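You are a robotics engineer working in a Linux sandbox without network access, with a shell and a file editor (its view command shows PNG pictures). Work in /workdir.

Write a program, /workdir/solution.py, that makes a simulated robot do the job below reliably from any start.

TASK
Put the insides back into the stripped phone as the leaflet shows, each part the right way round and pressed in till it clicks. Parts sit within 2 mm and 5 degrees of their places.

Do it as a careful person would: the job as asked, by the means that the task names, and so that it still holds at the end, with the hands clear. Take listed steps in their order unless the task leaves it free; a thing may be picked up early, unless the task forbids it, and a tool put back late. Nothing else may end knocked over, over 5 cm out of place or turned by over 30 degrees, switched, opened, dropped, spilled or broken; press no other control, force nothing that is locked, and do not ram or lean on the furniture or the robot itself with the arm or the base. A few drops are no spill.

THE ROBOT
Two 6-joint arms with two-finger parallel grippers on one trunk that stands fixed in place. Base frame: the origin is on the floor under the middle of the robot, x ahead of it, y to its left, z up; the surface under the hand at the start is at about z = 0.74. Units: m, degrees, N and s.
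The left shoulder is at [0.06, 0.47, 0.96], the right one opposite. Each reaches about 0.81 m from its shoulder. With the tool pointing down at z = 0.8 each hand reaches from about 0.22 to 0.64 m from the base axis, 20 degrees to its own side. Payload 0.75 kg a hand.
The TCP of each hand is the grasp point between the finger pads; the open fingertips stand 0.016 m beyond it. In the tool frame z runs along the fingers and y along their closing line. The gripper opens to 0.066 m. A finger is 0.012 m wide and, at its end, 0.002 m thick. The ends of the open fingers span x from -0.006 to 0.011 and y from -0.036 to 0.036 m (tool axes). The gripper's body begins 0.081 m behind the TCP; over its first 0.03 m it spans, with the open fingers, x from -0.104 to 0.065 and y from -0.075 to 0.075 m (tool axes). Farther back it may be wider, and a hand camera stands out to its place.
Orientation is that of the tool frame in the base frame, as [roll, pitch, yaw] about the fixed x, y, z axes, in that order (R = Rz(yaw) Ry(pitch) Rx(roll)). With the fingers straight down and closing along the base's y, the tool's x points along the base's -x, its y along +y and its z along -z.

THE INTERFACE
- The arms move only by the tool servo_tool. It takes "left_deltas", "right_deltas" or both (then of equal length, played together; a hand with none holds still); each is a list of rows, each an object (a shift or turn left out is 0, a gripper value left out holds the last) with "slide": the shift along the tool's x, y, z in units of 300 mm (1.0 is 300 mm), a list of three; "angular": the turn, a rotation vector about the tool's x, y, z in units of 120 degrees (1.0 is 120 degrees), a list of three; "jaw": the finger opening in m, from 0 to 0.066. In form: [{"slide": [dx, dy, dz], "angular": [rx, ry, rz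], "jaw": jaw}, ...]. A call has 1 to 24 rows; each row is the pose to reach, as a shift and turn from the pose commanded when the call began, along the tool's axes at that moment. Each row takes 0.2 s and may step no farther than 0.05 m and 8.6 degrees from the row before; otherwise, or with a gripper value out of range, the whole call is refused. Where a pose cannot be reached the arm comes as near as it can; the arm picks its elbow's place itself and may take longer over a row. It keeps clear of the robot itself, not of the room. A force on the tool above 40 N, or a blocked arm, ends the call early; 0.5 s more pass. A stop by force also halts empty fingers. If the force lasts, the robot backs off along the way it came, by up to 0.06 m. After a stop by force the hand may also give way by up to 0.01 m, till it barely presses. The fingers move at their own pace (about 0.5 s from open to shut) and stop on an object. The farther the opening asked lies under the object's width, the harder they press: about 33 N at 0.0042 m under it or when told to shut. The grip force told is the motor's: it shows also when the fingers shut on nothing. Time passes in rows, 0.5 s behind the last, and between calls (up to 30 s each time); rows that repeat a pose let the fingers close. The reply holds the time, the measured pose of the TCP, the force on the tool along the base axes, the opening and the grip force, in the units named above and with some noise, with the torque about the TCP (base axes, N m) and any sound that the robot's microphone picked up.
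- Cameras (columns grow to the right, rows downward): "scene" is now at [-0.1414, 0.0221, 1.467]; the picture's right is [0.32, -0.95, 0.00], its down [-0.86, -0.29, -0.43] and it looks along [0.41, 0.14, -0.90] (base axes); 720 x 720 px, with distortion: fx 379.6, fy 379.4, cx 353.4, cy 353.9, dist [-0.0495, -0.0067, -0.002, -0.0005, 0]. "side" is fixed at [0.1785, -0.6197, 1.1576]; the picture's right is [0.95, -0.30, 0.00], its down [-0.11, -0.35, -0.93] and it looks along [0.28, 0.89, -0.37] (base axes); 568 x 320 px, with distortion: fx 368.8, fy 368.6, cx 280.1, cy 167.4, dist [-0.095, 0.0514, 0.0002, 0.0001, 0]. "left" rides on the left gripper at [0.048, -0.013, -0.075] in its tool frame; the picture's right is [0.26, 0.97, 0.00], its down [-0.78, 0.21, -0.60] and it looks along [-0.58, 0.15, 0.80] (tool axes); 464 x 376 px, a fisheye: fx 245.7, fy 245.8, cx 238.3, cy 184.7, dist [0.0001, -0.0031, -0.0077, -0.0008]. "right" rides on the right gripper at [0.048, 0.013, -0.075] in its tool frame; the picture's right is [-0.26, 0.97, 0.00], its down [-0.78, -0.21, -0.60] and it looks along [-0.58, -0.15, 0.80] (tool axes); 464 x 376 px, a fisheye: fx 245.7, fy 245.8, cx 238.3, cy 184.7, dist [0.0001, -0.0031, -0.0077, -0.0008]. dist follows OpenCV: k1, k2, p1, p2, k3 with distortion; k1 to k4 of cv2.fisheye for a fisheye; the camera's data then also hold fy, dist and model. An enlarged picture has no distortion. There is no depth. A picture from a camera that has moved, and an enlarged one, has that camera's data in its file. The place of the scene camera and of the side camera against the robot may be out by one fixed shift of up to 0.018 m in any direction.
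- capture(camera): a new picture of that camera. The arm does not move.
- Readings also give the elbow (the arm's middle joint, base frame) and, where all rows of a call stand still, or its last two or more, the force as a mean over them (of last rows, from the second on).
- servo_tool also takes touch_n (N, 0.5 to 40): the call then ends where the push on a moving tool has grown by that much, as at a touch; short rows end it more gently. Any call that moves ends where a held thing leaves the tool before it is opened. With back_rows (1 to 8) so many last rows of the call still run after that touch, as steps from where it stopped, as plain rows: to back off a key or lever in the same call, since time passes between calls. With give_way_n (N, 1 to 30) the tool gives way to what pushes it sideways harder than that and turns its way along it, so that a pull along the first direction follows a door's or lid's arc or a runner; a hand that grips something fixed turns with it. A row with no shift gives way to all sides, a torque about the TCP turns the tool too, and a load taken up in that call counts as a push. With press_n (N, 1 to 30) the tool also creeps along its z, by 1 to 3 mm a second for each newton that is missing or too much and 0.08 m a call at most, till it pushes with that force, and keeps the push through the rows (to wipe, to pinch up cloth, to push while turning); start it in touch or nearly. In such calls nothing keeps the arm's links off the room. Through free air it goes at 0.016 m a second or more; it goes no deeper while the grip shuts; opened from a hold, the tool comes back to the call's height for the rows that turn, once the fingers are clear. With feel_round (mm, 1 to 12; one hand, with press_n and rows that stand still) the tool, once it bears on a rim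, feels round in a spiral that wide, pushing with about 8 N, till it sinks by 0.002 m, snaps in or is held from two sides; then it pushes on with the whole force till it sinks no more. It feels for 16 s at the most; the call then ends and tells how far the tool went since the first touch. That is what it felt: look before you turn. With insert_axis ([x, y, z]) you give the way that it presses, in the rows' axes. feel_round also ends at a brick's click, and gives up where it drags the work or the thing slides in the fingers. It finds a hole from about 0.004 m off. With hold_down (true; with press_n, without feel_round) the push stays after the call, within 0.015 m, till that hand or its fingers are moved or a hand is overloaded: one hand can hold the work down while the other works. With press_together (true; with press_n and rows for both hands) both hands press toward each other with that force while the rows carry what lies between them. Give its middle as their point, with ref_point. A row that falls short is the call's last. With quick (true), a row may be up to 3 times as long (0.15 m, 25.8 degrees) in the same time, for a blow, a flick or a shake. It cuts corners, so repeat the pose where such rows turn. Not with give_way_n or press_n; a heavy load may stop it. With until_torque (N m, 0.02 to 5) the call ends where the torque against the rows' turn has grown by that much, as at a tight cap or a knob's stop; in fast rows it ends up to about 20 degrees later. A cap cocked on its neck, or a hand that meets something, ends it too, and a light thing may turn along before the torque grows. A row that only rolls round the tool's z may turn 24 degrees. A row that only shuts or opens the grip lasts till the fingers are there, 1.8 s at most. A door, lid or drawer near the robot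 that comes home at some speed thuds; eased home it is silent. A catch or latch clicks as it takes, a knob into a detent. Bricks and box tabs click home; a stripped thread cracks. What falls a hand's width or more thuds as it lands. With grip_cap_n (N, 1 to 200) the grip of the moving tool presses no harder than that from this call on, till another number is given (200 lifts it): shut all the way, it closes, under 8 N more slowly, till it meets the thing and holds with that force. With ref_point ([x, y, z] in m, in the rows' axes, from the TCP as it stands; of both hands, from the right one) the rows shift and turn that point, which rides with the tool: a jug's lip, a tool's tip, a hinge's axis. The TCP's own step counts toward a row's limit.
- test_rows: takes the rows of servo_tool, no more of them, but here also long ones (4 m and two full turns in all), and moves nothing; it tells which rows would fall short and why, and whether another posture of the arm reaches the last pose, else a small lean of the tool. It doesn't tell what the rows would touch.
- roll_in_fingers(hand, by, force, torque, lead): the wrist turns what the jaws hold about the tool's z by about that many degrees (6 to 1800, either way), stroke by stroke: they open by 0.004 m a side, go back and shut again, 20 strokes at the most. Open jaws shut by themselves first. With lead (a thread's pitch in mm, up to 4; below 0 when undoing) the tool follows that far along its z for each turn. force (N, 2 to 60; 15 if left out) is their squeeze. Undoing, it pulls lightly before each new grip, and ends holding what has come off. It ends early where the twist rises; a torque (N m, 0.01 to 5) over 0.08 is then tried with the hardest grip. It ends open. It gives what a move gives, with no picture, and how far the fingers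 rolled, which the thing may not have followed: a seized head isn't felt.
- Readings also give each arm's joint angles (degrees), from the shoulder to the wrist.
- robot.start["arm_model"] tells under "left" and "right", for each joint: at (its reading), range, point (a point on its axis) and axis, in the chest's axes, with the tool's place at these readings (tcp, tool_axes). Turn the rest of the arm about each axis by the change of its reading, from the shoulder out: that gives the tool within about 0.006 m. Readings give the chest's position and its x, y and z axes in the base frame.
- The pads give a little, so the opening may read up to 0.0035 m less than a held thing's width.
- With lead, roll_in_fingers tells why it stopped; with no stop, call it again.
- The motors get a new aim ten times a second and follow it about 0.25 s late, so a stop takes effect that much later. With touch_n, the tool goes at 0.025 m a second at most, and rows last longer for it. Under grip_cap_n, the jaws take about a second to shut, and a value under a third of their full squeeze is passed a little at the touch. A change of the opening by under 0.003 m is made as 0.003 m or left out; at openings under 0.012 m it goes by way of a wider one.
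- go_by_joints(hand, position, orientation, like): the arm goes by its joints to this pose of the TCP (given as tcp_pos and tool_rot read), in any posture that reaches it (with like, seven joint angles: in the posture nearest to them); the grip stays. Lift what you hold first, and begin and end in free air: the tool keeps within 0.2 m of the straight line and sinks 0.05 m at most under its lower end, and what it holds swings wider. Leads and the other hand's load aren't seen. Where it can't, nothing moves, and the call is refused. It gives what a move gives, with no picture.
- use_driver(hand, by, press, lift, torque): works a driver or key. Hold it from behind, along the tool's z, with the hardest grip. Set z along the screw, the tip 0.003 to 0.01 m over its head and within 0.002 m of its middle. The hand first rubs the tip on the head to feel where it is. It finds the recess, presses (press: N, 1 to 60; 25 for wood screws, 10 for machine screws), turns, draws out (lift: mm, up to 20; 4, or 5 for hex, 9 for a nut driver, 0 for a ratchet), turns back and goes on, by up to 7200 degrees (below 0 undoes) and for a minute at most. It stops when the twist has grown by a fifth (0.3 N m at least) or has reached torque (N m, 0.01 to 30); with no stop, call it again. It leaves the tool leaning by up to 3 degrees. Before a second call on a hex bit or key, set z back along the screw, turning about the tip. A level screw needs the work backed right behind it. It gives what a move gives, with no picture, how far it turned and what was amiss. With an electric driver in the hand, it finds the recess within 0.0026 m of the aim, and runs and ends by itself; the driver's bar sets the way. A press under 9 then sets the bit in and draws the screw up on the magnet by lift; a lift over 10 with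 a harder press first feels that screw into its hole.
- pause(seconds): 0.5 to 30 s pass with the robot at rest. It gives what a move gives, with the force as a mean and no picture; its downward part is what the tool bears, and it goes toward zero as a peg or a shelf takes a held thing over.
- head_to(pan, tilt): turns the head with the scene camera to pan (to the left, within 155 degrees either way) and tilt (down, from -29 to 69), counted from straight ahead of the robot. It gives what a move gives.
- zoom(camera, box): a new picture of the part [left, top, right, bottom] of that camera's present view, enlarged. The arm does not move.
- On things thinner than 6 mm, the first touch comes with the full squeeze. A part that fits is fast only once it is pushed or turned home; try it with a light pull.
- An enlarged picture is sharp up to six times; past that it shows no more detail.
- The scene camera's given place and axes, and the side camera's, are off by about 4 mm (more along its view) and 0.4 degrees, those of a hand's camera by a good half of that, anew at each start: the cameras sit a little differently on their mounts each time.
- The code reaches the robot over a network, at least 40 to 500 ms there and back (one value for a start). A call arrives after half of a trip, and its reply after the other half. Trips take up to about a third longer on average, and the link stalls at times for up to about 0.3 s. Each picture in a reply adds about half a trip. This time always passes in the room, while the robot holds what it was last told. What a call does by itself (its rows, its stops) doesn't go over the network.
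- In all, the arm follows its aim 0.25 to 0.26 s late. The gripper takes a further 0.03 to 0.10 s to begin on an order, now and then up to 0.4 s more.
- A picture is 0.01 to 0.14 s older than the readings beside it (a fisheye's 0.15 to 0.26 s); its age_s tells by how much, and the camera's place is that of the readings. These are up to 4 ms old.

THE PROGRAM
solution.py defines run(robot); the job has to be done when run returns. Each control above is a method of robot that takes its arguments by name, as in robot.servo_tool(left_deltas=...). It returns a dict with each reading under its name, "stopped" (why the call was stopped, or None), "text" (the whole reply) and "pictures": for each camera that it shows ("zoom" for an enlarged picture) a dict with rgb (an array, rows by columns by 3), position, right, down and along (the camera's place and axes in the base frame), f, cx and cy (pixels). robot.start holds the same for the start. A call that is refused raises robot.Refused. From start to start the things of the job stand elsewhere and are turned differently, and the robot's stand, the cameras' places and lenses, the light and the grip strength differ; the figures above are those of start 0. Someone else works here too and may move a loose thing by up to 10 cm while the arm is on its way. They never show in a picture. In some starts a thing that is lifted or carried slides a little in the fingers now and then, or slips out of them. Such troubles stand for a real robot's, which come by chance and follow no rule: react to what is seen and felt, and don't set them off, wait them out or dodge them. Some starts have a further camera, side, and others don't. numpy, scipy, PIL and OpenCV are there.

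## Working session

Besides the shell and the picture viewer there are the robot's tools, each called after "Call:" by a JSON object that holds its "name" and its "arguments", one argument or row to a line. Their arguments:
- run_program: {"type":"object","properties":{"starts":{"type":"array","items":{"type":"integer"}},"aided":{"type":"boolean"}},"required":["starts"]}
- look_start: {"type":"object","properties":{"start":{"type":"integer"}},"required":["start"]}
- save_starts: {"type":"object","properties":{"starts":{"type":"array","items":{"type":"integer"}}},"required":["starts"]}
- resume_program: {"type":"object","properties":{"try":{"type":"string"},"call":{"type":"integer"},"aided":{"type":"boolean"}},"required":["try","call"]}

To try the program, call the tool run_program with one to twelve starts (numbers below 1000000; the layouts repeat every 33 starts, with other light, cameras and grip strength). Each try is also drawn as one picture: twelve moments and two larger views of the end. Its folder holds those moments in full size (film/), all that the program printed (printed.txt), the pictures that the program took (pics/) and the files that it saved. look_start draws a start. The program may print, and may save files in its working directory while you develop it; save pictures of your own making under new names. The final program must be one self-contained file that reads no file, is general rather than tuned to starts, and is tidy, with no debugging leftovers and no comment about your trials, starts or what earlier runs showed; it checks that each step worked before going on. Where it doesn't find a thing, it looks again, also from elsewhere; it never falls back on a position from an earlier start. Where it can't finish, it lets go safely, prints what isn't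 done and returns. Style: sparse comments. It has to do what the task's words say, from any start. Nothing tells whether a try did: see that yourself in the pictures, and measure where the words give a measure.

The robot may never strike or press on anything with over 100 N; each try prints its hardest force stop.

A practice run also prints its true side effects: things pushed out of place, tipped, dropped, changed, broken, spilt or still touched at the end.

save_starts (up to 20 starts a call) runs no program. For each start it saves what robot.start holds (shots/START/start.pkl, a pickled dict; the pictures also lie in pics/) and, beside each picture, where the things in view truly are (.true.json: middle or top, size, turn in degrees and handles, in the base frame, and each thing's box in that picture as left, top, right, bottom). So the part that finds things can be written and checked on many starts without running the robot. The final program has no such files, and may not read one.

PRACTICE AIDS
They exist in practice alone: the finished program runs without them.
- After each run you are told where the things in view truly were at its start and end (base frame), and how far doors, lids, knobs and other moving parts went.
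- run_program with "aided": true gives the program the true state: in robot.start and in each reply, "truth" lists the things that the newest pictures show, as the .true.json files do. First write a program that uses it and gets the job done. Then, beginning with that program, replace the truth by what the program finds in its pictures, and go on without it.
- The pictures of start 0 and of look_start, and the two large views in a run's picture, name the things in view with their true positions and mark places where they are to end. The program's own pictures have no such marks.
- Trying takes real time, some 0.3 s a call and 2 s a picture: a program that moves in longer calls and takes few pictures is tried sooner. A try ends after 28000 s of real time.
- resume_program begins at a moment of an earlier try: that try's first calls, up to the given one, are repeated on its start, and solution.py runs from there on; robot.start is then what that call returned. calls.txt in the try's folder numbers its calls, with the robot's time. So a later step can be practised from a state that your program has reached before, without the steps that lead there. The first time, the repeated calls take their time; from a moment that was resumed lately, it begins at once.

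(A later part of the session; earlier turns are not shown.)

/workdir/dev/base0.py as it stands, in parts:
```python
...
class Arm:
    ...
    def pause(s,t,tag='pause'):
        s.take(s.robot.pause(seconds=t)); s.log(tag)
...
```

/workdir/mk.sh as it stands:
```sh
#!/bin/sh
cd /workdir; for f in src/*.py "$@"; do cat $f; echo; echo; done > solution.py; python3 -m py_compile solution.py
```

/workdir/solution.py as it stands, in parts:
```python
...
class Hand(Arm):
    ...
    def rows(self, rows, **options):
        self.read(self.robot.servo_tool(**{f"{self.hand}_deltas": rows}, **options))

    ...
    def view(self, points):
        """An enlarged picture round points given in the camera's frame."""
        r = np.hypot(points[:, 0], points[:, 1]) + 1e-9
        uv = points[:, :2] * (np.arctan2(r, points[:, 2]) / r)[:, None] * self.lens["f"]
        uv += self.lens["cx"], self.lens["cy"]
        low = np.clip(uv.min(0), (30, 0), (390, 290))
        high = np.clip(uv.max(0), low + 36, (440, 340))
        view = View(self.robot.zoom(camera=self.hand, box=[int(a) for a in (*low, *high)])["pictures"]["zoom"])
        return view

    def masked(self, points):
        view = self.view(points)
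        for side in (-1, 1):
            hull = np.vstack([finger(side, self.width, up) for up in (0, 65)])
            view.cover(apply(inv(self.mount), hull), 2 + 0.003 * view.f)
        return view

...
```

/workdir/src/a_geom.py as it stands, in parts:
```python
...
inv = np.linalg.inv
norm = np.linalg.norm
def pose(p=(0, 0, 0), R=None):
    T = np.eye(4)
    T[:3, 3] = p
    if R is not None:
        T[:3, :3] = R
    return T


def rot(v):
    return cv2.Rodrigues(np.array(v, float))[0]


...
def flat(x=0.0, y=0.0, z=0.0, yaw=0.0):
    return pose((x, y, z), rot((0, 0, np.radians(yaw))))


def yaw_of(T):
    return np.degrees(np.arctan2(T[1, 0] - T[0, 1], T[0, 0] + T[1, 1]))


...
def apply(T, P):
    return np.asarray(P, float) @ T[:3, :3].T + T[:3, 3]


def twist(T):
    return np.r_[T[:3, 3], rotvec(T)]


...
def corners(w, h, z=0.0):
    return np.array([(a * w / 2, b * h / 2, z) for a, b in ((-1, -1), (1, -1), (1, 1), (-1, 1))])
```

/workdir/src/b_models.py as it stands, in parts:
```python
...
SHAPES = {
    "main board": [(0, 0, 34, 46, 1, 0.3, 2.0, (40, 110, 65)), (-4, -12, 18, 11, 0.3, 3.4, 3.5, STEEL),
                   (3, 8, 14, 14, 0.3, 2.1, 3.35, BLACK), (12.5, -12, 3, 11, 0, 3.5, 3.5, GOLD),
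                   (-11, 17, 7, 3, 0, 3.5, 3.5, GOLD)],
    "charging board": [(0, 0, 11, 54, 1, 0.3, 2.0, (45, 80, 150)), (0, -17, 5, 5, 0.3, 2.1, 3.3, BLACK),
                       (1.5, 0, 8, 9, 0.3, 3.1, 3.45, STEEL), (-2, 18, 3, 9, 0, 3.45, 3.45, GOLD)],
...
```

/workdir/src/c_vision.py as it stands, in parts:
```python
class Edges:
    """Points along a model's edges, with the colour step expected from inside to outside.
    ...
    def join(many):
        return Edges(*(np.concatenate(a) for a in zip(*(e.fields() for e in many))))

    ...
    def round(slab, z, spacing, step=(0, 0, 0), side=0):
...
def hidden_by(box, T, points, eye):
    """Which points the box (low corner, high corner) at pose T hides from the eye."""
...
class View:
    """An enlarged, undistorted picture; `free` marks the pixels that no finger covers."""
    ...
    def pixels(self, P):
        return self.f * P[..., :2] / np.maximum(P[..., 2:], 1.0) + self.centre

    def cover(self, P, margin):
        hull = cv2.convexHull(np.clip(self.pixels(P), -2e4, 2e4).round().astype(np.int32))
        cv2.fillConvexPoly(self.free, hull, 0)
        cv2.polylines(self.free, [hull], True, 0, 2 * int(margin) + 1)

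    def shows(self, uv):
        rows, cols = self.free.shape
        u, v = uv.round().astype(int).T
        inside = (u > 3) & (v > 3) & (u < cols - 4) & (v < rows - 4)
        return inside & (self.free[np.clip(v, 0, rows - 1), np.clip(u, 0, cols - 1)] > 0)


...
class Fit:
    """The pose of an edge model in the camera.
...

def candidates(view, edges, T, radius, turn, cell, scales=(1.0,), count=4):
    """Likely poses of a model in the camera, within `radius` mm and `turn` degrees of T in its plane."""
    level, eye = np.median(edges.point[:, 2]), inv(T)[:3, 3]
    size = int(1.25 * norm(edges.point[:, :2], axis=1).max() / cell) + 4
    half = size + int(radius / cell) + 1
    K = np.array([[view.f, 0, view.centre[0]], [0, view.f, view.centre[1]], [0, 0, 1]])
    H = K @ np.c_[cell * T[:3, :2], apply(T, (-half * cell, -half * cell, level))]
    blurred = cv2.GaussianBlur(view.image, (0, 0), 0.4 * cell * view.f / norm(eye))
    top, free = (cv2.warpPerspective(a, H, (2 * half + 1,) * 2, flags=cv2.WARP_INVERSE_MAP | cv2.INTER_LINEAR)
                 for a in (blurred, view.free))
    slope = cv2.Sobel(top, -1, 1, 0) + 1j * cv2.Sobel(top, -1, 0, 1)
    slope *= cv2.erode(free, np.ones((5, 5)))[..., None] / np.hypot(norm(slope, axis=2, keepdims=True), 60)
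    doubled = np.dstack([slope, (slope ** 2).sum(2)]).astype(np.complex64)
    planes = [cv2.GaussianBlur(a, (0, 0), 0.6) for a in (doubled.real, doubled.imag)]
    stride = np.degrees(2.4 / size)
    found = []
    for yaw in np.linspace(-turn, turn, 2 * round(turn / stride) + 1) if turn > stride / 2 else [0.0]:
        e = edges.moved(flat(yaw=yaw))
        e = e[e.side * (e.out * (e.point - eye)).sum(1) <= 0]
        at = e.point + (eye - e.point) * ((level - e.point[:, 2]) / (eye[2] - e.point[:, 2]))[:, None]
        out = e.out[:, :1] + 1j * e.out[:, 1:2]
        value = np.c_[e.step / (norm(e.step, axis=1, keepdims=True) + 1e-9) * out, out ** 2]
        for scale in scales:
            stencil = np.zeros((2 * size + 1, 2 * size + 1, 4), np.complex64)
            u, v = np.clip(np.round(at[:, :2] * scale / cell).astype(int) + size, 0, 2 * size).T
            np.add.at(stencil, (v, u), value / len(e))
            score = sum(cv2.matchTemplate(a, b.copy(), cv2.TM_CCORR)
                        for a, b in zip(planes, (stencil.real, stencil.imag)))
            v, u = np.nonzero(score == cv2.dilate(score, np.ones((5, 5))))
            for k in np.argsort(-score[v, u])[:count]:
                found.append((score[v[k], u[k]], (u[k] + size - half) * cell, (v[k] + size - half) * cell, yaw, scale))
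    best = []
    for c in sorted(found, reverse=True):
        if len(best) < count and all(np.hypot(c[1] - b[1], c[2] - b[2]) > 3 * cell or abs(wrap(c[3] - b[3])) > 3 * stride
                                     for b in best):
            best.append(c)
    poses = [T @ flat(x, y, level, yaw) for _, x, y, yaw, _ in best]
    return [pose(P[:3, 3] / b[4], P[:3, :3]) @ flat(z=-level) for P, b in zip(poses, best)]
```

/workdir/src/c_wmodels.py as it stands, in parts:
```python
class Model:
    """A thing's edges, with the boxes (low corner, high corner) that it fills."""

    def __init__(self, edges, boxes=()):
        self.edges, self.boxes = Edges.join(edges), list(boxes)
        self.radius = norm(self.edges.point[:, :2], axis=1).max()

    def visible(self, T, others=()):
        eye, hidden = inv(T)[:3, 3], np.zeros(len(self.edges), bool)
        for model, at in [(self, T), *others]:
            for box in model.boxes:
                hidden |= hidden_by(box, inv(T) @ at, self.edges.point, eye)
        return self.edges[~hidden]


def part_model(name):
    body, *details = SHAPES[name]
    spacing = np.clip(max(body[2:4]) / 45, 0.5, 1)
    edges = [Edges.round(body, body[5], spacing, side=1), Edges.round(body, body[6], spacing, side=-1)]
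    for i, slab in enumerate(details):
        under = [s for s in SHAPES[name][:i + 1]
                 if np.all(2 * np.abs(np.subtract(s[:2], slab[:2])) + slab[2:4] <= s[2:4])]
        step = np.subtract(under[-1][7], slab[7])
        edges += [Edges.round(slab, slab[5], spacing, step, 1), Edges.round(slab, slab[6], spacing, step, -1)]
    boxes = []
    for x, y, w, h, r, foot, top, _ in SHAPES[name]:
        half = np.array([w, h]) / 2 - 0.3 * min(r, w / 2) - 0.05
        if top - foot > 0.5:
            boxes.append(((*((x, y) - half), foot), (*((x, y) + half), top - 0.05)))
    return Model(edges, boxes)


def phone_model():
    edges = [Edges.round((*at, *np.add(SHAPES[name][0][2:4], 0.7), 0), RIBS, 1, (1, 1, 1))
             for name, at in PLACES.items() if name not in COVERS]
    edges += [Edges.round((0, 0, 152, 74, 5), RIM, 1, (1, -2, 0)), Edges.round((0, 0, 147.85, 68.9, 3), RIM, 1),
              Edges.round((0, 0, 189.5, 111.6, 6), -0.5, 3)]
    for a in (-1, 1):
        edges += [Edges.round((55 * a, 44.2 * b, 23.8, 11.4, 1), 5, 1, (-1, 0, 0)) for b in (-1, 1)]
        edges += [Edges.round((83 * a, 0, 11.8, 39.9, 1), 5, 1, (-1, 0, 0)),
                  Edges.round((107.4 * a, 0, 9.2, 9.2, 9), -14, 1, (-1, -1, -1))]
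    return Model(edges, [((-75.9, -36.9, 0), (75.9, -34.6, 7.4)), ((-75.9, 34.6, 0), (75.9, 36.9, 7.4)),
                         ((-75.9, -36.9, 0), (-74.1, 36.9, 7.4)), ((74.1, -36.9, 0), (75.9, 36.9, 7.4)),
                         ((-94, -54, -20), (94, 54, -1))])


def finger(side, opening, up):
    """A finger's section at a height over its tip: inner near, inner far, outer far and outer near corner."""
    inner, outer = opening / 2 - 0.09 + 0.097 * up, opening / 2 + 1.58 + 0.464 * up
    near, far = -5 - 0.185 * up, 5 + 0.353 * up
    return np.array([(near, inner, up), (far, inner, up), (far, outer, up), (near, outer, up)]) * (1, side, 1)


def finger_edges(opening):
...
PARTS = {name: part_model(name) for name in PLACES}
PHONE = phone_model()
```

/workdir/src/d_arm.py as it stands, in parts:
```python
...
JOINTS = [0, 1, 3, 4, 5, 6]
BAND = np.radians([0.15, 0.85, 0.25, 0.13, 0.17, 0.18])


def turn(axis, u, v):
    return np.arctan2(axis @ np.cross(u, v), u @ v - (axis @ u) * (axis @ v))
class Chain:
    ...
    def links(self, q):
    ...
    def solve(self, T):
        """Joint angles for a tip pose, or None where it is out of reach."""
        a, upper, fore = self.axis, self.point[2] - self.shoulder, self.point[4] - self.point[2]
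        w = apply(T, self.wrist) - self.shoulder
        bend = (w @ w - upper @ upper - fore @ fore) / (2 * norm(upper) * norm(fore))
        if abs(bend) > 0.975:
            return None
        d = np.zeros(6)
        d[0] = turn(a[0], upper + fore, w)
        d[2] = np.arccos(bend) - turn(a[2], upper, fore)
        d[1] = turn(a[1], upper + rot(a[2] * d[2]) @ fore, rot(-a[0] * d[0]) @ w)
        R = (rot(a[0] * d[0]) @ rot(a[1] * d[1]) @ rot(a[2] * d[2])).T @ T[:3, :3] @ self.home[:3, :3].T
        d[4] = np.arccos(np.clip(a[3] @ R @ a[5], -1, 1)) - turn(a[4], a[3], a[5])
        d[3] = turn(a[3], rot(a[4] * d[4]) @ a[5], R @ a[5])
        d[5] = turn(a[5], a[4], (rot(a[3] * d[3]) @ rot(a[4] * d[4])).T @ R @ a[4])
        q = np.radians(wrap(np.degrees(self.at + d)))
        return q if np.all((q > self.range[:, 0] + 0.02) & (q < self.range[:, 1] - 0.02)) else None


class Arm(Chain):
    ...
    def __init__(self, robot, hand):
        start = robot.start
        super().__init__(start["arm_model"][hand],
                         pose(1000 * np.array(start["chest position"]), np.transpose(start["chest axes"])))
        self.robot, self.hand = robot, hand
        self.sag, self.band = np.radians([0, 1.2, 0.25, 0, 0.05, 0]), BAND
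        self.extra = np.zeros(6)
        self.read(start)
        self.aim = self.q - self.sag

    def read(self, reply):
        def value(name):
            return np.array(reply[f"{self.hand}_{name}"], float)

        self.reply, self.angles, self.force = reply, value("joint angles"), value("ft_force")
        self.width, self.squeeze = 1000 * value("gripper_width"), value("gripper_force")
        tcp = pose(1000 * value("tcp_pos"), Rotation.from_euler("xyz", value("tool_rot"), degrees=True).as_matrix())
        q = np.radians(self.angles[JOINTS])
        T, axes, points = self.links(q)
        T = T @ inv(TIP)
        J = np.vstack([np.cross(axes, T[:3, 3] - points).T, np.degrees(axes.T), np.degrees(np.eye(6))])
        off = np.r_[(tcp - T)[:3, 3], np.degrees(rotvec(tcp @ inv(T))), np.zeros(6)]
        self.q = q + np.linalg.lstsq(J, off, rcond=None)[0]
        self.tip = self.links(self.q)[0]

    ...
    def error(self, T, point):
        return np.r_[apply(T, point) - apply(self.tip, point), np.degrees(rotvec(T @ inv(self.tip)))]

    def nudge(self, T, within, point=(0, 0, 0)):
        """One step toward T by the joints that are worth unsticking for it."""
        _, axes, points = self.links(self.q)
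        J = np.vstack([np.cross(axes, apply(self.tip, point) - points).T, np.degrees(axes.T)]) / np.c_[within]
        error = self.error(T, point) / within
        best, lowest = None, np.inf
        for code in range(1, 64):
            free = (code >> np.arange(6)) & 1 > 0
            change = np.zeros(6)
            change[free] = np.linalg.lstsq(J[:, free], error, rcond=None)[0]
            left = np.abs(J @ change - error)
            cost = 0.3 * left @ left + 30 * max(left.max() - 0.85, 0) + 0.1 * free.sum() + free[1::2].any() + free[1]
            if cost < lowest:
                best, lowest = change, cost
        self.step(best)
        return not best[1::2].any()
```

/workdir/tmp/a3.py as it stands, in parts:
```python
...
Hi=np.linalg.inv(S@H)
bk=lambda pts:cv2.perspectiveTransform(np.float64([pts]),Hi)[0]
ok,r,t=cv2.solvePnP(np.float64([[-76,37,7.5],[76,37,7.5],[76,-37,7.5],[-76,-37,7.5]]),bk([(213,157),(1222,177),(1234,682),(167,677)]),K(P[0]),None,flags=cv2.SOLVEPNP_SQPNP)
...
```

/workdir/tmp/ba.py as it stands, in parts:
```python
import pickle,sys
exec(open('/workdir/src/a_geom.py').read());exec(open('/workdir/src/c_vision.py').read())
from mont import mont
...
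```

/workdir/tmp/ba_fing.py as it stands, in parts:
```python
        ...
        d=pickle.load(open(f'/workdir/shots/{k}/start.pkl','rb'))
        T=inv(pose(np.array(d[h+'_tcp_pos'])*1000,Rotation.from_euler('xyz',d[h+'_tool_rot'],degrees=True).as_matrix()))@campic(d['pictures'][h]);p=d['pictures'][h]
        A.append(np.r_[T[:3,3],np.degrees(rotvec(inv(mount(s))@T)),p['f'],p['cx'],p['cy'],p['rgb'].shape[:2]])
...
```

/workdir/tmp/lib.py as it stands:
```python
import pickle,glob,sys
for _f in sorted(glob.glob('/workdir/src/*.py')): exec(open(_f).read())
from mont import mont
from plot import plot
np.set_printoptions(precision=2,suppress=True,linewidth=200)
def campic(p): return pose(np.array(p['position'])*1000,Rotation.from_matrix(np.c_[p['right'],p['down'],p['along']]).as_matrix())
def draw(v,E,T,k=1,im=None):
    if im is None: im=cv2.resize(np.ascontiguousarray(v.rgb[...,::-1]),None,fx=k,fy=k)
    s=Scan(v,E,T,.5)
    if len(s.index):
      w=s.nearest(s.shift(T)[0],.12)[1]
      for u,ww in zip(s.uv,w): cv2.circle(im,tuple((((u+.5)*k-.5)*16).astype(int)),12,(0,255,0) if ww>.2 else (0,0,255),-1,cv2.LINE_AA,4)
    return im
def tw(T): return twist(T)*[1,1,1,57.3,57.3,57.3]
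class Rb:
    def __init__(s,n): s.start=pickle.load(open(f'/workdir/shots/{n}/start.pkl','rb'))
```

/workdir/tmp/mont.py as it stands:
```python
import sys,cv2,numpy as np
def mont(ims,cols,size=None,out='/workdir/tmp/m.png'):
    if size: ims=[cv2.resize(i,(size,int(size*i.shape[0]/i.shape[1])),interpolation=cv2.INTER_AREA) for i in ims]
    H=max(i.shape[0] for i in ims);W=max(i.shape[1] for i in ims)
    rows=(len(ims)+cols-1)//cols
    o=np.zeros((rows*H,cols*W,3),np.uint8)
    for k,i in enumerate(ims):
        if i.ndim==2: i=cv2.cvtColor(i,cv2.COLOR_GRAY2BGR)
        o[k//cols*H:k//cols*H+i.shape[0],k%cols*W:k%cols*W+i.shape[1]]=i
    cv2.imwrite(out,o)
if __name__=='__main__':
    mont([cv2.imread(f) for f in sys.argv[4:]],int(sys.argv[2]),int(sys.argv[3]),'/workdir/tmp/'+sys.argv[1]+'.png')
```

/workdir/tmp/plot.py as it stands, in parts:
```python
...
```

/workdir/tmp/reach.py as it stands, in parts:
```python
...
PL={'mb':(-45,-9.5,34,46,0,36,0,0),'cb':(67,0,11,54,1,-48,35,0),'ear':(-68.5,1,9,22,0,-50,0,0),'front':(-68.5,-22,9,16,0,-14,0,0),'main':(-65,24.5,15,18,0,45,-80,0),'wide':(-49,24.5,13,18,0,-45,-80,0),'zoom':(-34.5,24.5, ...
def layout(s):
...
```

View /workdir/tmp/m.png

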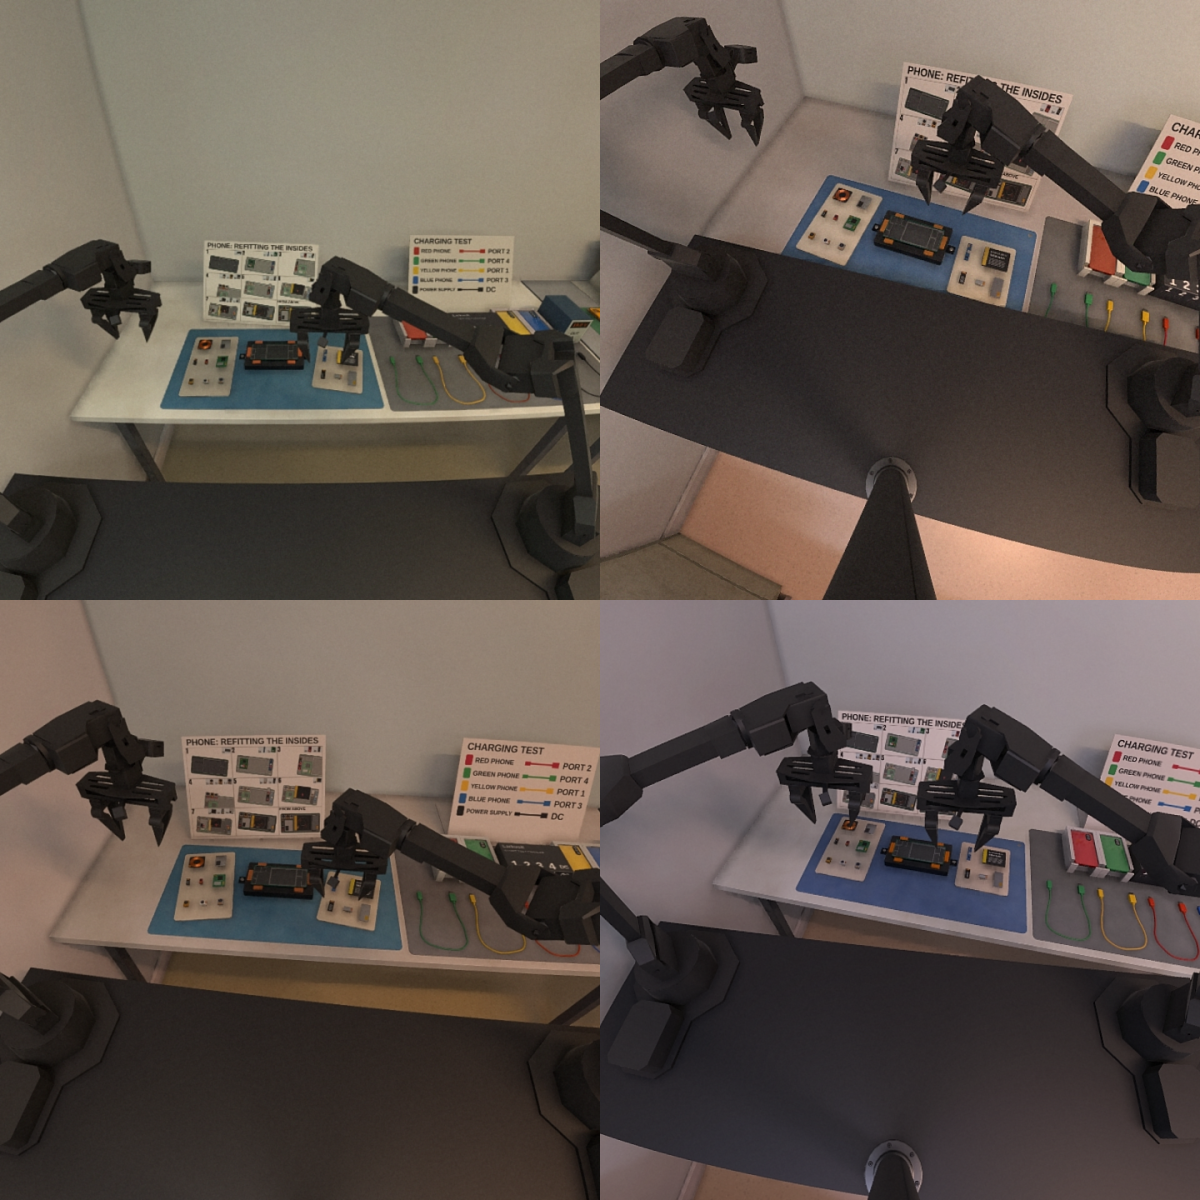

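```bash
cd /workdir && python3 - <<'E'
import re
s=open('src/c_vision.py').read()
s=s.replace('''


def candidates(view, edges, T, radius, turn, cell, scales=(1.0,), count=4):
    """Likely poses of a model in the camera, within `radius` mm and `turn` degrees of T in its plane."""''','''

def candidates(view, edges, T, radius, turn, cell, scales, count):
    """Likely poses of a model in the camera, within `radius` mm of T in its plane.

    `turn` is a list of turns to try, or the widest turn, in degrees.
    """''')
s=s.replace('''    found = []
    for yaw in np.linspace(-turn, turn, 2 * round(turn / stride) + 1) if turn > stride / 2 else [0.0]:''','''    if np.isscalar(turn):
        turn = stride * np.arange(-round(turn / stride), round(turn / stride) + 1)
    found = []
    for yaw in turn:''')
s=s.replace("found.append((score[v[k], u[k]], (u[k] + size - half) * cell, (v[k] + size - half) * cell, yaw, scale))","found.append((score[v[k], u[k]], *(np.array([u[k], v[k]]) + size - half) * cell, yaw, scale))")
open('src/c_vision.py','w').write(s)

s=open('src/c_wmodels.py').read()
a=s.index('class Model');b=s.index('def phone_model')
s='''class Model:
    """A thing's edges, the boxes (low corner, high corner) that it fills, and its patches of colour."""

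    def __init__(self, edges, boxes=(), patches=()):
        self.edges, self.boxes, self.patches = Edges.join(edges), boxes, patches
        self.radius = norm(self.edges.point[:, :2], axis=1).max()

    def hidden(self, points, T, others):
        eye, hidden = inv(T)[:3, 3], np.zeros(len(points), bool)
        for model, at in [(self, T), *others]:
            for box in model.boxes:
                hidden |= hidden_by(box, inv(T) @ at, points, eye)
        return hidden

    def visible(self, T, others=()):
        return self.edges[~self.hidden(self.edges.point, T, others)]

    def colours(self, view, T):
        for points, colour in self.patches:
            uv = view.pixels(apply(T, points[~self.hidden(points, T, ())]))
            u, v = uv[view.shows(uv)].round().astype(int).T
            if len(u):
                yield np.median(view.rgb[v, u], axis=0), colour

    def likeness(self, view, T):
        """How well the patches' colours agree with the picture, whatever the light: from 0 to 1."""
        off = np.array([np.log((seen + 25) / np.add(colour, 25)) for seen, colour in self.colours(view, T)])
        if len(off) < 2:
            return 0.5 if self.patches else 1.0
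        off -= off.mean(0)
        off -= 0.5 * off.mean(1, keepdims=True)
        return 1 / (1 + (off ** 2).mean() / 0.06)

    def find(self, view, T, radius, turn=8, others=(), scales=(1.0,), slack=(10, 0.1), count=4):
        """The best fit within `radius` mm of T; `slack` is how loosely its height and tilt are held."""
        cell = max(self.radius / 40, 0.5, norm(T[:3, 3]) / view.f)
        starts, reach = [T], radius
        if radius > 3:
            starts, reach = candidates(view, self.visible(T, others), T, radius, turn, cell, scales, count), 2.5 * cell
        fits = [Fit([view], self.visible(S, others), S, reach, (10, 10, *slack, slack[1], 10)) for S in starts]
        for fit in fits:
            fit.score = fit.count / (fit.seen.sum() + 10) * self.likeness(view, fit.T)
        return max(fits, key=lambda fit: fit.score)


def outside(slab, points):
    """How far points lie outside a slab's outline."""
    r = min(slab[4], slab[2] / 2)
    d = np.abs(points[:, :2] - slab[:2]) - np.divide(slab[2:4], 2) + r
    return norm(np.maximum(d, 0), axis=1) + np.minimum(d.max(1), 0) - r


def part_model(name):
    slabs = SHAPES[name]
    spacing = np.clip(max(slabs[0][2:4]) / 45, 0.5, 1)
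    grid = np.mgrid[-8:9, -8:9, :1].reshape(3, -1).T / 18
    edges, boxes, patches = [], [], []
    for i, slab in enumerate(slabs):
        x, y, w, h, r, foot, top, colour = slab
        under = [s for s in slabs[:i] if np.all(2 * np.abs(np.subtract(s[:2], (x, y))) + (w, h) <= s[2:4])]
        step = np.subtract(under[-1][7], colour) if under else (0, 0, 0)
        edges += [Edges.round(slab, foot, spacing, step, 1), Edges.round(slab, top, spacing, step, -1)]
        half = np.array([w, h]) / 2 - 0.3 * min(r, w / 2) - 0.05
        if top - foot > 0.5:
            boxes.append(((*((x, y) - half), foot), (*((x, y) + half), top - 0.05)))
        points = grid * (w, h, 0) + (x, y, top)
        depth = np.min([-outside(slab, points)] + [outside(s, points) for s in slabs[i + 1:]], axis=0)
        if depth.max() > 0.9:
            patches.append((points[depth > min(0.6 * depth.max(), 1.5)], colour))
    return Model(edges, boxes, patches)


'''+s[b:]
s=s.rstrip()+'''
RESTS = [Model([Edges.round((0, 0, *size, 8), 0, 2.5, (-1, -1, -1))]) for size in REST_SIZES]
'''
open('src/c_wmodels.py','w').write(s)
s=open('src/b_models.py').read().rstrip()+'''
MAT, PLATE, PEDESTAL = -20.0, -15.3, -7.0
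REST_SIZES = ((150, 250), (150, 180))
'''
open('src/b_models.py','w').write(s)
E
cat > src/e_hand.py <<'E'
def camera_pose(picture):
    axes = np.c_[picture["right"], picture["down"], picture["along"]]
    return pose(1000 * np.array(picture["position"]), Rotation.from_matrix(axes).as_matrix())


class Setback(Exception):
    """A step didn't work; the part has to be looked for and tried again."""


class Hand(Arm):
    """An arm with its camera, commanded in the phone's frame; sightings correct its readings."""

    def __init__(self, robot, hand):
        super().__init__(robot, hand)
        self.lens = robot.start["pictures"][hand]
        self.mount = inv(self.tip) @ camera_pose(self.lens)
        self.frame, self.slant, self.calibrated = np.eye(4), np.eye(3), False

    @property
    def place(self):
        T = inv(self.frame) @ self.tip
        return pose(T[:3, 3], self.slant @ T[:3, :3])

    @property
    def camera(self):
        return self.place @ self.mount

    def reading(self, T):
        return self.frame @ pose(T[:3, 3], self.slant.T @ T[:3, :3])

    def correct(self, T):
        axes = self.frame[:3, :3]
        self.slant = T[:3, :3] @ self.tip[:3, :3].T @ axes
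        self.frame = pose(self.tip[:3, 3] - axes @ T[:3, 3], axes)

    def outward(self, point):
        out = (point - apply(inv(self.frame), self.shoulder)) * (1, 1, 0)
        return out / norm(out)

    def attainable(self, T, point=(0, 0, 0), spare=0.0, leans=range(50)):
        """T, leant about a point of the tool as far as the arm needs, with that lean and the joints."""
        centre = apply(T, point)
        out = self.outward(centre)
        for lean in leans:
            U = pose(centre, rot(np.cross(out, (0, 0, np.radians(lean))))) @ pose(-centre) @ T
            q = self.solve(self.reading(pose(spare * out) @ U))
            if q is not None:
                return U, lean, q
        raise Setback("out of reach")

    def go(self, T, within=3.0):
        T, _, q = self.attainable(T)
        for _ in range(4):
            if np.abs(self.error(self.reading(T), (0, 0, 0))).max() < within:
                break
            self.step(q - self.q)

    def settle(self, T, within, point=(0, 0, 0), steps=25):
        T = self.reading(self.attainable(T, point)[0])
        for _ in range(steps):
            if np.all(np.abs(self.error(T, point)) < within):
                break
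            self.nudge(T, np.array(within), point)

    def rise(self, height=CLEAR):
        T = self.place
        if T[2, 3] < height - 4:
            self.step(np.radians([0, -0.05, 0, 0, 0, 0]))
            self.go(flat(z=height - T[2, 3]) @ T)

    def travel(self, T):
        """Goes over everything on the table to above T."""
        self.rise()
        T, _, goal = self.attainable(flat(z=max(CLEAR - T[2, 3], 0)) @ T)
        way = np.linspace(self.q, goal, 7)[1:-1]
        poses = [inv(self.frame) @ self.links(q)[0] for q in way]
        if min(U[2, 3] for U in poses) < CLEAR - 6:
            for q, U in zip(way, poses):
                q[1] -= max(CLEAR + 5 - U[2, 3], 0) / norm(((self.frame @ U)[:3, 3] - self.shoulder)[:2])
                self.step(q - self.q)
        self.go(T)

    def rest(self):
        if not self.still:
            self.read(self.robot.pause(seconds=0.5))
            self.still = True

    def jaw(self, opening, squeeze=15):
        rows = [{"jaw": float(np.clip(opening, 0, 66)) / 1000}] * 2
        self.read(self.robot.servo_tool(**{f"{self.hand}_deltas": rows}, grip_cap_n=squeeze))

    def view(self, points):
        """An enlarged picture round points given in the camera's frame."""
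        r = np.hypot(points[:, 0], points[:, 1]) + 1e-9
        uv = points[:, :2] * (np.arctan2(r, points[:, 2]) / r)[:, None] * self.lens["f"]
        uv += self.lens["cx"], self.lens["cy"]
        low = np.clip(uv.min(0), (30, 0), (390, 290))
        high = np.clip(uv.max(0), low + 36, (440, 340))
        return View(self.robot.zoom(camera=self.hand, box=[int(a) for a in (*low, *high)])["pictures"]["zoom"])

    def look(self, points):
        """A view of points in the phone's frame, with the fingers masked."""
        self.rest()
        view = self.view(apply(inv(self.camera), points))
        for side in (-1, 1):
            hull = np.vstack([finger(side, self.width, up) for up in (0, 65)])
            view.cover(apply(inv(self.mount), hull), 2 + 0.003 * view.f)
        return view

    def calibrate(self):
        """Finds the camera's place against the fingertips from their outlines."""
        self.rest()
        T, edges = inv(self.mount), finger_edges(self.width)
        around = np.vstack([corners(20, 18, -6), corners(20, 26, 24)])
        views = [self.view(apply(T @ flat(0, side * self.width / 2), around)) for side in (-1, 1)]
        fit = max((Fit(views, edges, T @ flat(0, y, z), 3, (5, 5, 5, 0.1, 0.1, 0.1))
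                   for y in (-3, 0, 3) for z in (-6, -2, 2)), key=lambda fit: fit.count)
        if fit.share > 0.8:
            self.mount, self.calibrated = inv(fit.T), True

    def loading(self, q, point):
        """How far beyond its place each joint has to be aimed to push down with 1 N at a point of the tool."""
        T, axes, points = self.links(q)
        return -np.cross(axes, apply(T, point) - points)[:, 2] / STIFFNESS


class Head:
    """The scene camera."""

    def __init__(self, robot):
        self.robot, self.lens, self.frame = robot, robot.start["pictures"]["scene"], np.eye(4)

    @property
    def camera(self):
        return inv(self.frame) @ camera_pose(self.lens)

    def face(self, point):
        x, y, z = apply(self.frame, point) - camera_pose(self.lens)[:3, 3]
        self.robot.head_to(pan=float(np.degrees(np.arctan2(y, x))),
                           tilt=float(min(np.degrees(np.arctan2(-z, np.hypot(x, y))), 68)))
        self.lens = self.robot.capture(camera="scene")["pictures"]["scene"]

    def look(self, points):
        P = apply(inv(self.camera), points)
        uv = self.lens["f"] * P[:, :2] / P[:, 2:] + (self.lens["cx"], self.lens["cy"])
        size = np.array(np.shape(self.lens["rgb"])[1::-1])
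        low = np.clip(uv.min(0), 0, size - 60)
        high = np.clip(uv.max(0), low + 50, size - 1)
        return View(self.robot.zoom(camera="scene", box=[int(a) for a in (*low, *high)])["pictures"]["zoom"])


def sight(eye, model, W, radius, area=None, view=None, others=(), **options):
    """Looks for a thing within `radius` mm of the pose W; gives its pose and how well it fits."""
    if view is None:
        view = eye.look(apply(W, corners(*[1.5 * model.radius + 2 * radius + 8] * 2)) if area is None else area)
    back = inv(eye.camera)
    fit = model.find(view, back @ W, radius, others=[(other, back @ T) for other, T in others], **options)
    return eye.camera @ fit.T, fit.score
E
python3 - <<'E'
s=open('/workdir/src/d_arm.py').read()
s=s.replace('''0.13, 0.17, 0.18])
''','''0.13, 0.17, 0.18])
STIFFNESS = 1000 * np.array([250, 220, 330, 80, 125, 40])  # N mm per radian
CLEAR = 38.0
''')
s=s.replace("self.extra = np.zeros(6)\n","self.extra, self.clicks = np.zeros(6), 0\n")
s=s.replace('''        self.width, self.squeeze =''','''        self.clicks += any(line.startswith("heard") and ("snap" in line or "click" in line)
                           for line in reply.get("text", "").splitlines())
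        self.still = False
        self.width, self.squeeze =''')
s=s.replace("        return not best[1::2].any()\n","")
open('/workdir/src/d_arm.py','w').write(s)
E
cat > src/f_survey.py <<'E'
def levelled(T):
    return flat(*T[:3, 3], yaw_of(T))


class Bench:
    """What lies where, in the phone's frame."""

    def __init__(self, robot):
        self.head = Head(robot)
        self.hands = [Hand(robot, "left"), Hand(robot, "right")]
        self.rests, self.loose, self.seated = {}, {}, {}

    def park(self, hand):
        spot = flat(320, hand.shoulder[1], hand.shoulder[2] + 20)
        if norm((spot - hand.tip)[:3, 3]) > 30:
            hand.rise(CLEAR + 40)
            hand.step(hand.solve(spot) - hand.q)

    def find_phone(self):
        for x, y in ((480, 60), (480, -200), (480, 320), (700, 60)):
            guess = flat(x, y, 760)
            self.head.face(guess[:3, 3])
            rough, _ = sight(self.head, PHONE, guess, 220, turn=90)
            view = self.head.look(apply(rough, corners(240, 160)))
            P, score = max((sight(self.head, PHONE, levelled(rough) @ flat(yaw=yaw), 3, view=view) for yaw in (0, 180)),
                           key=lambda found: found[1])
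            if score > 0.45:
                for eye in (self.head, *self.hands):
                    eye.frame = levelled(P)
                return
        raise Setback("the phone isn't to be seen")

    def survey(self):
        """Finds the rests, and the parts that lie squarely on them."""
        for hand in self.hands:
            self.park(hand)
        wide, found = self.head.look(corners(760, 420, PLATE)), []
        self.rests = {}
        for rest, size in zip(RESTS, REST_SIZES):
            W, _ = sight(self.head, rest, flat(z=PLATE), 340, view=wide, turn=90, slack=(1, 0.1))
            view = self.head.look(apply(W, corners(*np.add(size, 20))))
            W, score = sight(self.head, rest, W, 3, view=view, slack=(3, 0.1))
            if score > 0.5:
                self.rests[rest] = W = levelled(W)
                found += [(*sight(self.head, PARTS[name], W @ flat(z=PEDESTAL - PLATE), size[1] / 2 - 20, view=view,
                                  turn=(0, 90, 180, 270), slack=(0.1, 0.1), count=6), name)
                          for name in PLACES if name not in self.seated]
        taken = {}
        for W, score, name in sorted(found, key=lambda entry: -entry[1]):
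            if score > 0.4 and name not in taken and all(norm((W - T)[:2, 3]) > 12 for T in taken.values()):
                taken[name] = levelled(W)
        self.loose.update(taken)
E
cat > dev/dbg.py <<'E'
import pickle,time
np.set_printoptions(precision=2,suppress=True,linewidth=200)
LOG=[];NPIC=[0];T0=time.time()
def save(): pickle.dump(LOG,open('log.pkl','wb'))
def tw(T): return twist(T)*[1,1,1,57.3,57.3,57.3]
NAMES={**{id(m):n for n,m in PARTS.items()},id(PHONE):'phone',id(RESTS[0]):'long',id(RESTS[1]):'short'}
def say(*a): LINES.append(' '.join(str(x) for x in a));open('say.txt','a').write(LINES[-1]+'\n')
LINES=[]
_vi=View.__init__
def vi(self,p):
    _vi(self,p);NPIC[0]+=1;self.n=NPIC[0];cv2.imwrite(f'v{self.n:03d}.png',self.rgb[...,::-1])
View.__init__=vi
_sight=sight
def sight(eye,model,W,radius,area=None,view=None,others=(),**o):
    if view is None: view=eye.look(apply(W, corners(*[1.5 * model.radius + 2 * radius + 8] * 2)) if area is None else area)
    U,s=_sight(eye,model,W,radius,area,view,others,**o);back=inv(eye.camera);n=NAMES.get(id(model),'?')
    LOG.append(dict(n=view.n,name=n,f=view.f,c=view.centre,T=back@U,W=W,U=U,score=s,cam=eye.camera,eye=getattr(eye,'hand','head'),mount=getattr(eye,'mount',None),w=getattr(eye,'width',0),radius=radius,o=o,others=[(NAMES.get(id(m)),back@T) for m,T in others]))
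    say(f'    v{view.n} {LOG[-1]["eye"][0]} {n} r{radius:.0f} s{s:.2f} like{model.likeness(view,back@U):.2f}',tw(inv(W)@U))
    return U,s
def truth(r,n):
    t={t['name']:t for t in r['truth']}[{'battery':'phone battery','phone':'stripped phone frame'}.get(n,n)]
    return flat(*np.array(t['centre'][:2])*1000,t['foot_top_z'][0]*1000,t['yaw'])
E
cat > dev/x3.py <<'E'
def run(robot):
    B=Bench(robot)
    try:
        for h in B.hands: B.park(h)
        B.find_phone();t=time.time()-T0;B.survey()
        print(len(B.loose),len(B.rests),round(t),round(time.time()-T0))
        LOG.append(dict(name='end',frame=B.head.frame,loose=B.loose))
    finally: save()
E
./mk.sh dev/dbg.py dev/x3.py
```

```text
(no output)
```

Call:
{"name": "run_program", "arguments": {
  "starts": [17,16,4],
  "aided": true
}}

```text
start 17: the program ran to its end; ended at 15 s after 8 calls; force stops 0; side effects: none; picture: runs/024_start17/film.png
truly, at the start (base frame, m): main board middle [0.36, 0.266, 0.756], turned -98.0 degrees; charging board middle [0.35, -0.059, 0.756], turned -93.0 degrees; earpiece middle [0.372, 0.351, 0.756], turned -98.0 degrees; front camera middle [0.367, 0.316, 0.757], turned -98.0 degrees; main camera middle [0.28, 0.268, 0.758], turned -98.0 degrees; wide camera middle [0.292, 0.357, 0.757], turned -98.0 degrees; zoom camera middle [0.286, 0.313, 0.757], turned -8.0 degrees; loudspeaker middle [0.27, -0.057, 0.756], turned -93.0 degrees; vibration motor middle [0.268, -0.102, 0.756], turned -3.0 degrees; phone battery middle [0.346, -0.132, 0.756], turned -93.0 degrees; board shield middle [0.439, 0.255, 0.755], turned -98.0 degrees; speaker cover middle [0.265, -0.146, 0.755], turned -93.0 degrees; charging coil middle [0.449, 0.324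, 0.755], turned -98.0 degrees; stripped phone frame middle [0.362, 0.092, 0.765], turned -95.0 degrees; short parts rest middle [0.313, -0.104, 0.748], turned -93.0 degrees; long parts rest middle [0.365, 0.302, 0.748], turned -98.0 degrees
truly, at the end (base frame, m): main board middle [0.36, 0.266, 0.756], turned -98.0 degrees; charging board middle [0.35, -0.059, 0.756], turned -93.0 degrees; earpiece middle [0.372, 0.351, 0.756], turned -98.0 degrees; front camera middle [0.367, 0.316, 0.757], turned -98.0 degrees; main camera middle [0.28, 0.268, 0.758], turned -98.0 degrees; wide camera middle [0.292, 0.357, 0.757], turned -98.0 degrees; zoom camera middle [0.286, 0.313, 0.757], turned -8.0 degrees; loudspeaker middle [0.27, -0.057, 0.756], turned -93.0 degrees; vibration motor middle [0.268, -0.102, 0.756], turned -3.0 degrees; phone battery middle [0.346, -0.132, 0.756], turned -93.0 degrees; board shield middle [0.439, 0.255, 0.755], turned -98.0 degrees; speaker cover middle [0.265, -0.146, 0.755], turned -93.0 degrees; charging coil middle [0.449, 0.324, 0.755], turned -98.0 degrees; docked phone middle [0.429, -0.49, 0.775], turned -95.0 degrees; yellow slim plug middle [0.297, -0.434, 0.745], turned -95.0 degrees; docked phone middle [0.436, -0.401, 0.775], turned -95.0 degrees
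13 2 7 21

start 16: the program ran to its end; ended at 14 s after 9 calls; force stops 0; side effects: none; picture: runs/024_start16/film.png
truly, at the start (base frame, m): main board middle [0.586, 0.235, 0.751], turned -88.0 degrees; charging board middle [0.613, -0.096, 0.751], turned -101.0 degrees; earpiece middle [0.584, 0.321, 0.751], turned -88.0 degrees; front camera middle [0.585, 0.285, 0.751], turned -88.0 degrees; main camera middle [0.507, 0.224, 0.752], turned -88.0 degrees; wide camera middle [0.504, 0.314, 0.752], turned -88.0 degrees; zoom camera middle [0.505, 0.269, 0.752], turned 2.0 degrees; loudspeaker middle [0.534, -0.085, 0.751], turned -101.0 degrees; vibration motor middle [0.526, -0.129, 0.751], turned -11.0 degrees; phone battery middle [0.599, -0.169, 0.751], turned -101.0 degrees; board shield middle [0.666, 0.238, 0.75], turned -88.0 degrees; speaker cover middle [0.517, -0.172, 0.75], turned -101.0 degrees; charging coil middle [0.664, 0.308, 0.75], turned -88.0 degrees; short parts rest middle [0.57, -0.137, 0.742], turned -101.0 degrees; long parts rest middle [0.585, 0.271, 0.742], turned -88.0 degrees; stripped phone frame middle [0.62, 0.068, 0.76], turned -90.0 degrees
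truly, at the end (base frame, m): main board middle [0.586, 0.235, 0.751], turned -88.0 degrees; charging board middle [0.613, -0.096, 0.751], turned -101.0 degrees; earpiece middle [0.584, 0.321, 0.751], turned -88.0 degrees; front camera middle [0.585, 0.285, 0.751], turned -88.0 degrees; main camera middle [0.507, 0.224, 0.752], turned -88.0 degrees; wide camera middle [0.504, 0.314, 0.752], turned -88.0 degrees; zoom camera middle [0.505, 0.269, 0.752], turned 2.0 degrees; loudspeaker middle [0.534, -0.085, 0.751], turned -101.0 degrees; vibration motor middle [0.526, -0.129, 0.751], turned -11.0 degrees; phone battery middle [0.599, -0.169, 0.751], turned -101.0 degrees; board shield middle [0.666, 0.238, 0.75], turned -88.0 degrees; speaker cover middle [0.517, -0.172, 0.75], turned -101.0 degrees; charging coil middle [0.664, 0.308, 0.75], turned -88.0 degrees; yellow lead middle [0.491, -0.507, 0.738]; green lead middle [0.491, -0.362, 0.738]; yellow slim plug middle [0.601, -0.462, 0.74], turned -90.0 degrees
13 2 7 22

start 4: the program ran to its end; ended at 17 s after 9 calls; force stops 0; side effects: none; picture: runs/024_start4/film.png
truly, at the start (base frame, m): main board middle [0.355, 0.287, 0.754], turned -83.0 degrees; charging board middle [0.41, -0.051, 0.754], turned -83.0 degrees; earpiece middle [0.344, 0.372, 0.755], turned -83.0 degrees; front camera middle [0.349, 0.336, 0.755], turned -83.0 degrees; main camera middle [0.277, 0.267, 0.756], turned -83.0 degrees; wide camera middle [0.265, 0.357, 0.756], turned -83.0 degrees; zoom camera middle [0.271, 0.312, 0.756], turned 7.0 degrees; loudspeaker middle [0.331, -0.063, 0.754], turned -83.0 degrees; vibration motor middle [0.336, -0.108, 0.754], turned 7.0 degrees; phone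 battery middle [0.418, -0.124, 0.755], turned -83.0 degrees; board shield middle [0.434, 0.297, 0.753], turned -83.0 degrees; speaker cover middle [0.341, -0.151, 0.753], turned -83.0 degrees; charging coil middle [0.425, 0.366, 0.753], turned -83.0 degrees; stripped phone frame middle [0.383, 0.117, 0.763], turned -85.0 degrees; short parts rest middle [0.38, -0.102, 0.746], turned -83.0 degrees; long parts rest middle [0.35, 0.322, 0.746], turned -83.0 degrees
truly, at the end (base frame, m): main board middle [0.355, 0.287, 0.754], turned -83.0 degrees; charging board middle [0.41, -0.051, 0.754], turned -83.0 degrees; earpiece middle [0.344, 0.372, 0.755], turned -83.0 degrees; front camera middle [0.349, 0.336, 0.755], turned -83.0 degrees; main camera middle [0.277, 0.267, 0.756], turned -83.0 degrees; wide camera middle [0.265, 0.357, 0.756], turned -83.0 degrees; zoom camera middle [0.271, 0.312, 0.756], turned 7.0 degrees; loudspeaker middle [0.331, -0.063, 0.754], turned -83.0 degrees; vibration motor middle [0.336, -0.108, 0.754], turned 7.0 degrees; phone battery middle [0.418, -0.124, 0.755], turned -83.0 degrees; board shield middle [0.434, 0.297, 0.753], turned -83.0 degrees; speaker cover middle [0.341, -0.151, 0.753], turned -83.0 degrees; charging coil middle [0.425, 0.366, 0.753], turned -83.0 degrees; yellow lead middle [0.304, -0.467, 0.742]; yellow wide plug middle [0.418, -0.503, 0.744], turned -85.0 degrees; yellow slim plug middle [0.409, -0.413, 0.744], turned -85.0 degrees
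13 2 8 24
```

```bash
cd /workdir/tmp && cat > sv.py <<'E'
from lib import *
from reach import layout,PL
K=dict(zip(('main board','charging board','earpiece','front camera','main camera','wide camera','zoom camera','loudspeaker','vibration motor','battery','board shield','speaker cover','charging coil'),PL.values()))
def trueparts(s):
    P,A,B=layout(s%33)
    return {n:inv(P)@(B if v[4] else A)@flat(v[5],v[6],0,v[7]) for n,v in K.items()}
if __name__=='__main__':
 for d in sys.argv[1:]:
  s=int(d.split('start')[1].strip('/'));L=pickle.load(open(d+'/log.pkl','rb'));T=trueparts(s)
  print(s,[(l['name'],round(l['score'],2),round(l['U'][2,3],1)) for l in L if l['name'] in('phone','long','short') and l['eye']=='head'])
  o=''
  for n in T:
    r=[(round(l['score'],2),tw(inv(T[n])@l['U'])) for l in L if l['name']==n and l['eye']=='head'][:2];r.sort(key=lambda a:-a[0])
    o+=f" {n[:6]} {r[0][0]}/{r[1][0]}"+('' if norm(r[0][1][:2])<8 and abs(r[0][1][5])<5 else f' WRONG {r[0][1]}')
  print(o)
E
python3 sv.py ../runs/024_start* | sed 's/np.float64//g'; python3 mont.py m 3 480 ../runs/024_start17/v00[245].png ../runs/024_start16/v00[245].png
```

```text
16 [('phone', (0.87), (755.5)), ('phone', (0.95), (754.4)), ('phone', (0.65), (754.4)), ('long', (0.97), (-14.2)), ('long', (0.97), (-15.3)), ('short', (0.96), (-15.9)), ('short', (0.96), (-17.5))]
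 main b 0.83/0.12 chargi 0.81/0.1 earpie 0.84/0.22 front  0.67/0.13 main c 0.7/0.28 wide c 0.65/0.23 zoom c 0.67/0.21 loudsp 0.88/0.21 vibrat 0.74/0.32 batter 0.88/0.18 board  0.75/0.33 speake 0.86/0.22 chargi 0.77/0.15
17 [('phone', (0.87), (769.7)), ('phone', (0.98), (769.9)), ('phone', (0.68), (770.3)), ('long', (0.97), (-14.8)), ('long', (0.97), (-16.9)), ('short', (0.96), (-16.2)), ('short', (0.96), (-18.7))]
 main b 0.77/0.13 chargi 0.72/0.17 earpie 0.84/0.3 front  0.66/0.15 main c 0.67/0.25 wide c 0.71/0.2 zoom c 0.65/0.15 loudsp 0.83/0.21 vibrat 0.75/0.42 batter 0.77/0.23 board  0.79/0.34 speake 0.83/0.29 chargi 0.73/0.13
4 [('phone', (0.87), (772.4)), ('phone', (0.96), (772.0)), ('phone', (0.64), (772.4)), ('long', (0.97), (-15.0)), ('long', (0.96), (-17.0)), ('short', (0.96), (-15.1)), ('short', (0.96), (-17.0))]
 main b 0.83/0.15 chargi 0.79/0.13 earpie 0.86/0.33 front  0.66/0.16 main c 0.72/0.25 wide c 0.74/0.17 zoom c 0.71/0.29 loudsp 0.92/0.16 vibrat 0.65/0.41 batter 0.84/0.19 board  0.85/0.38 speake 0.89/0.28 chargi 0.78/0.15
```

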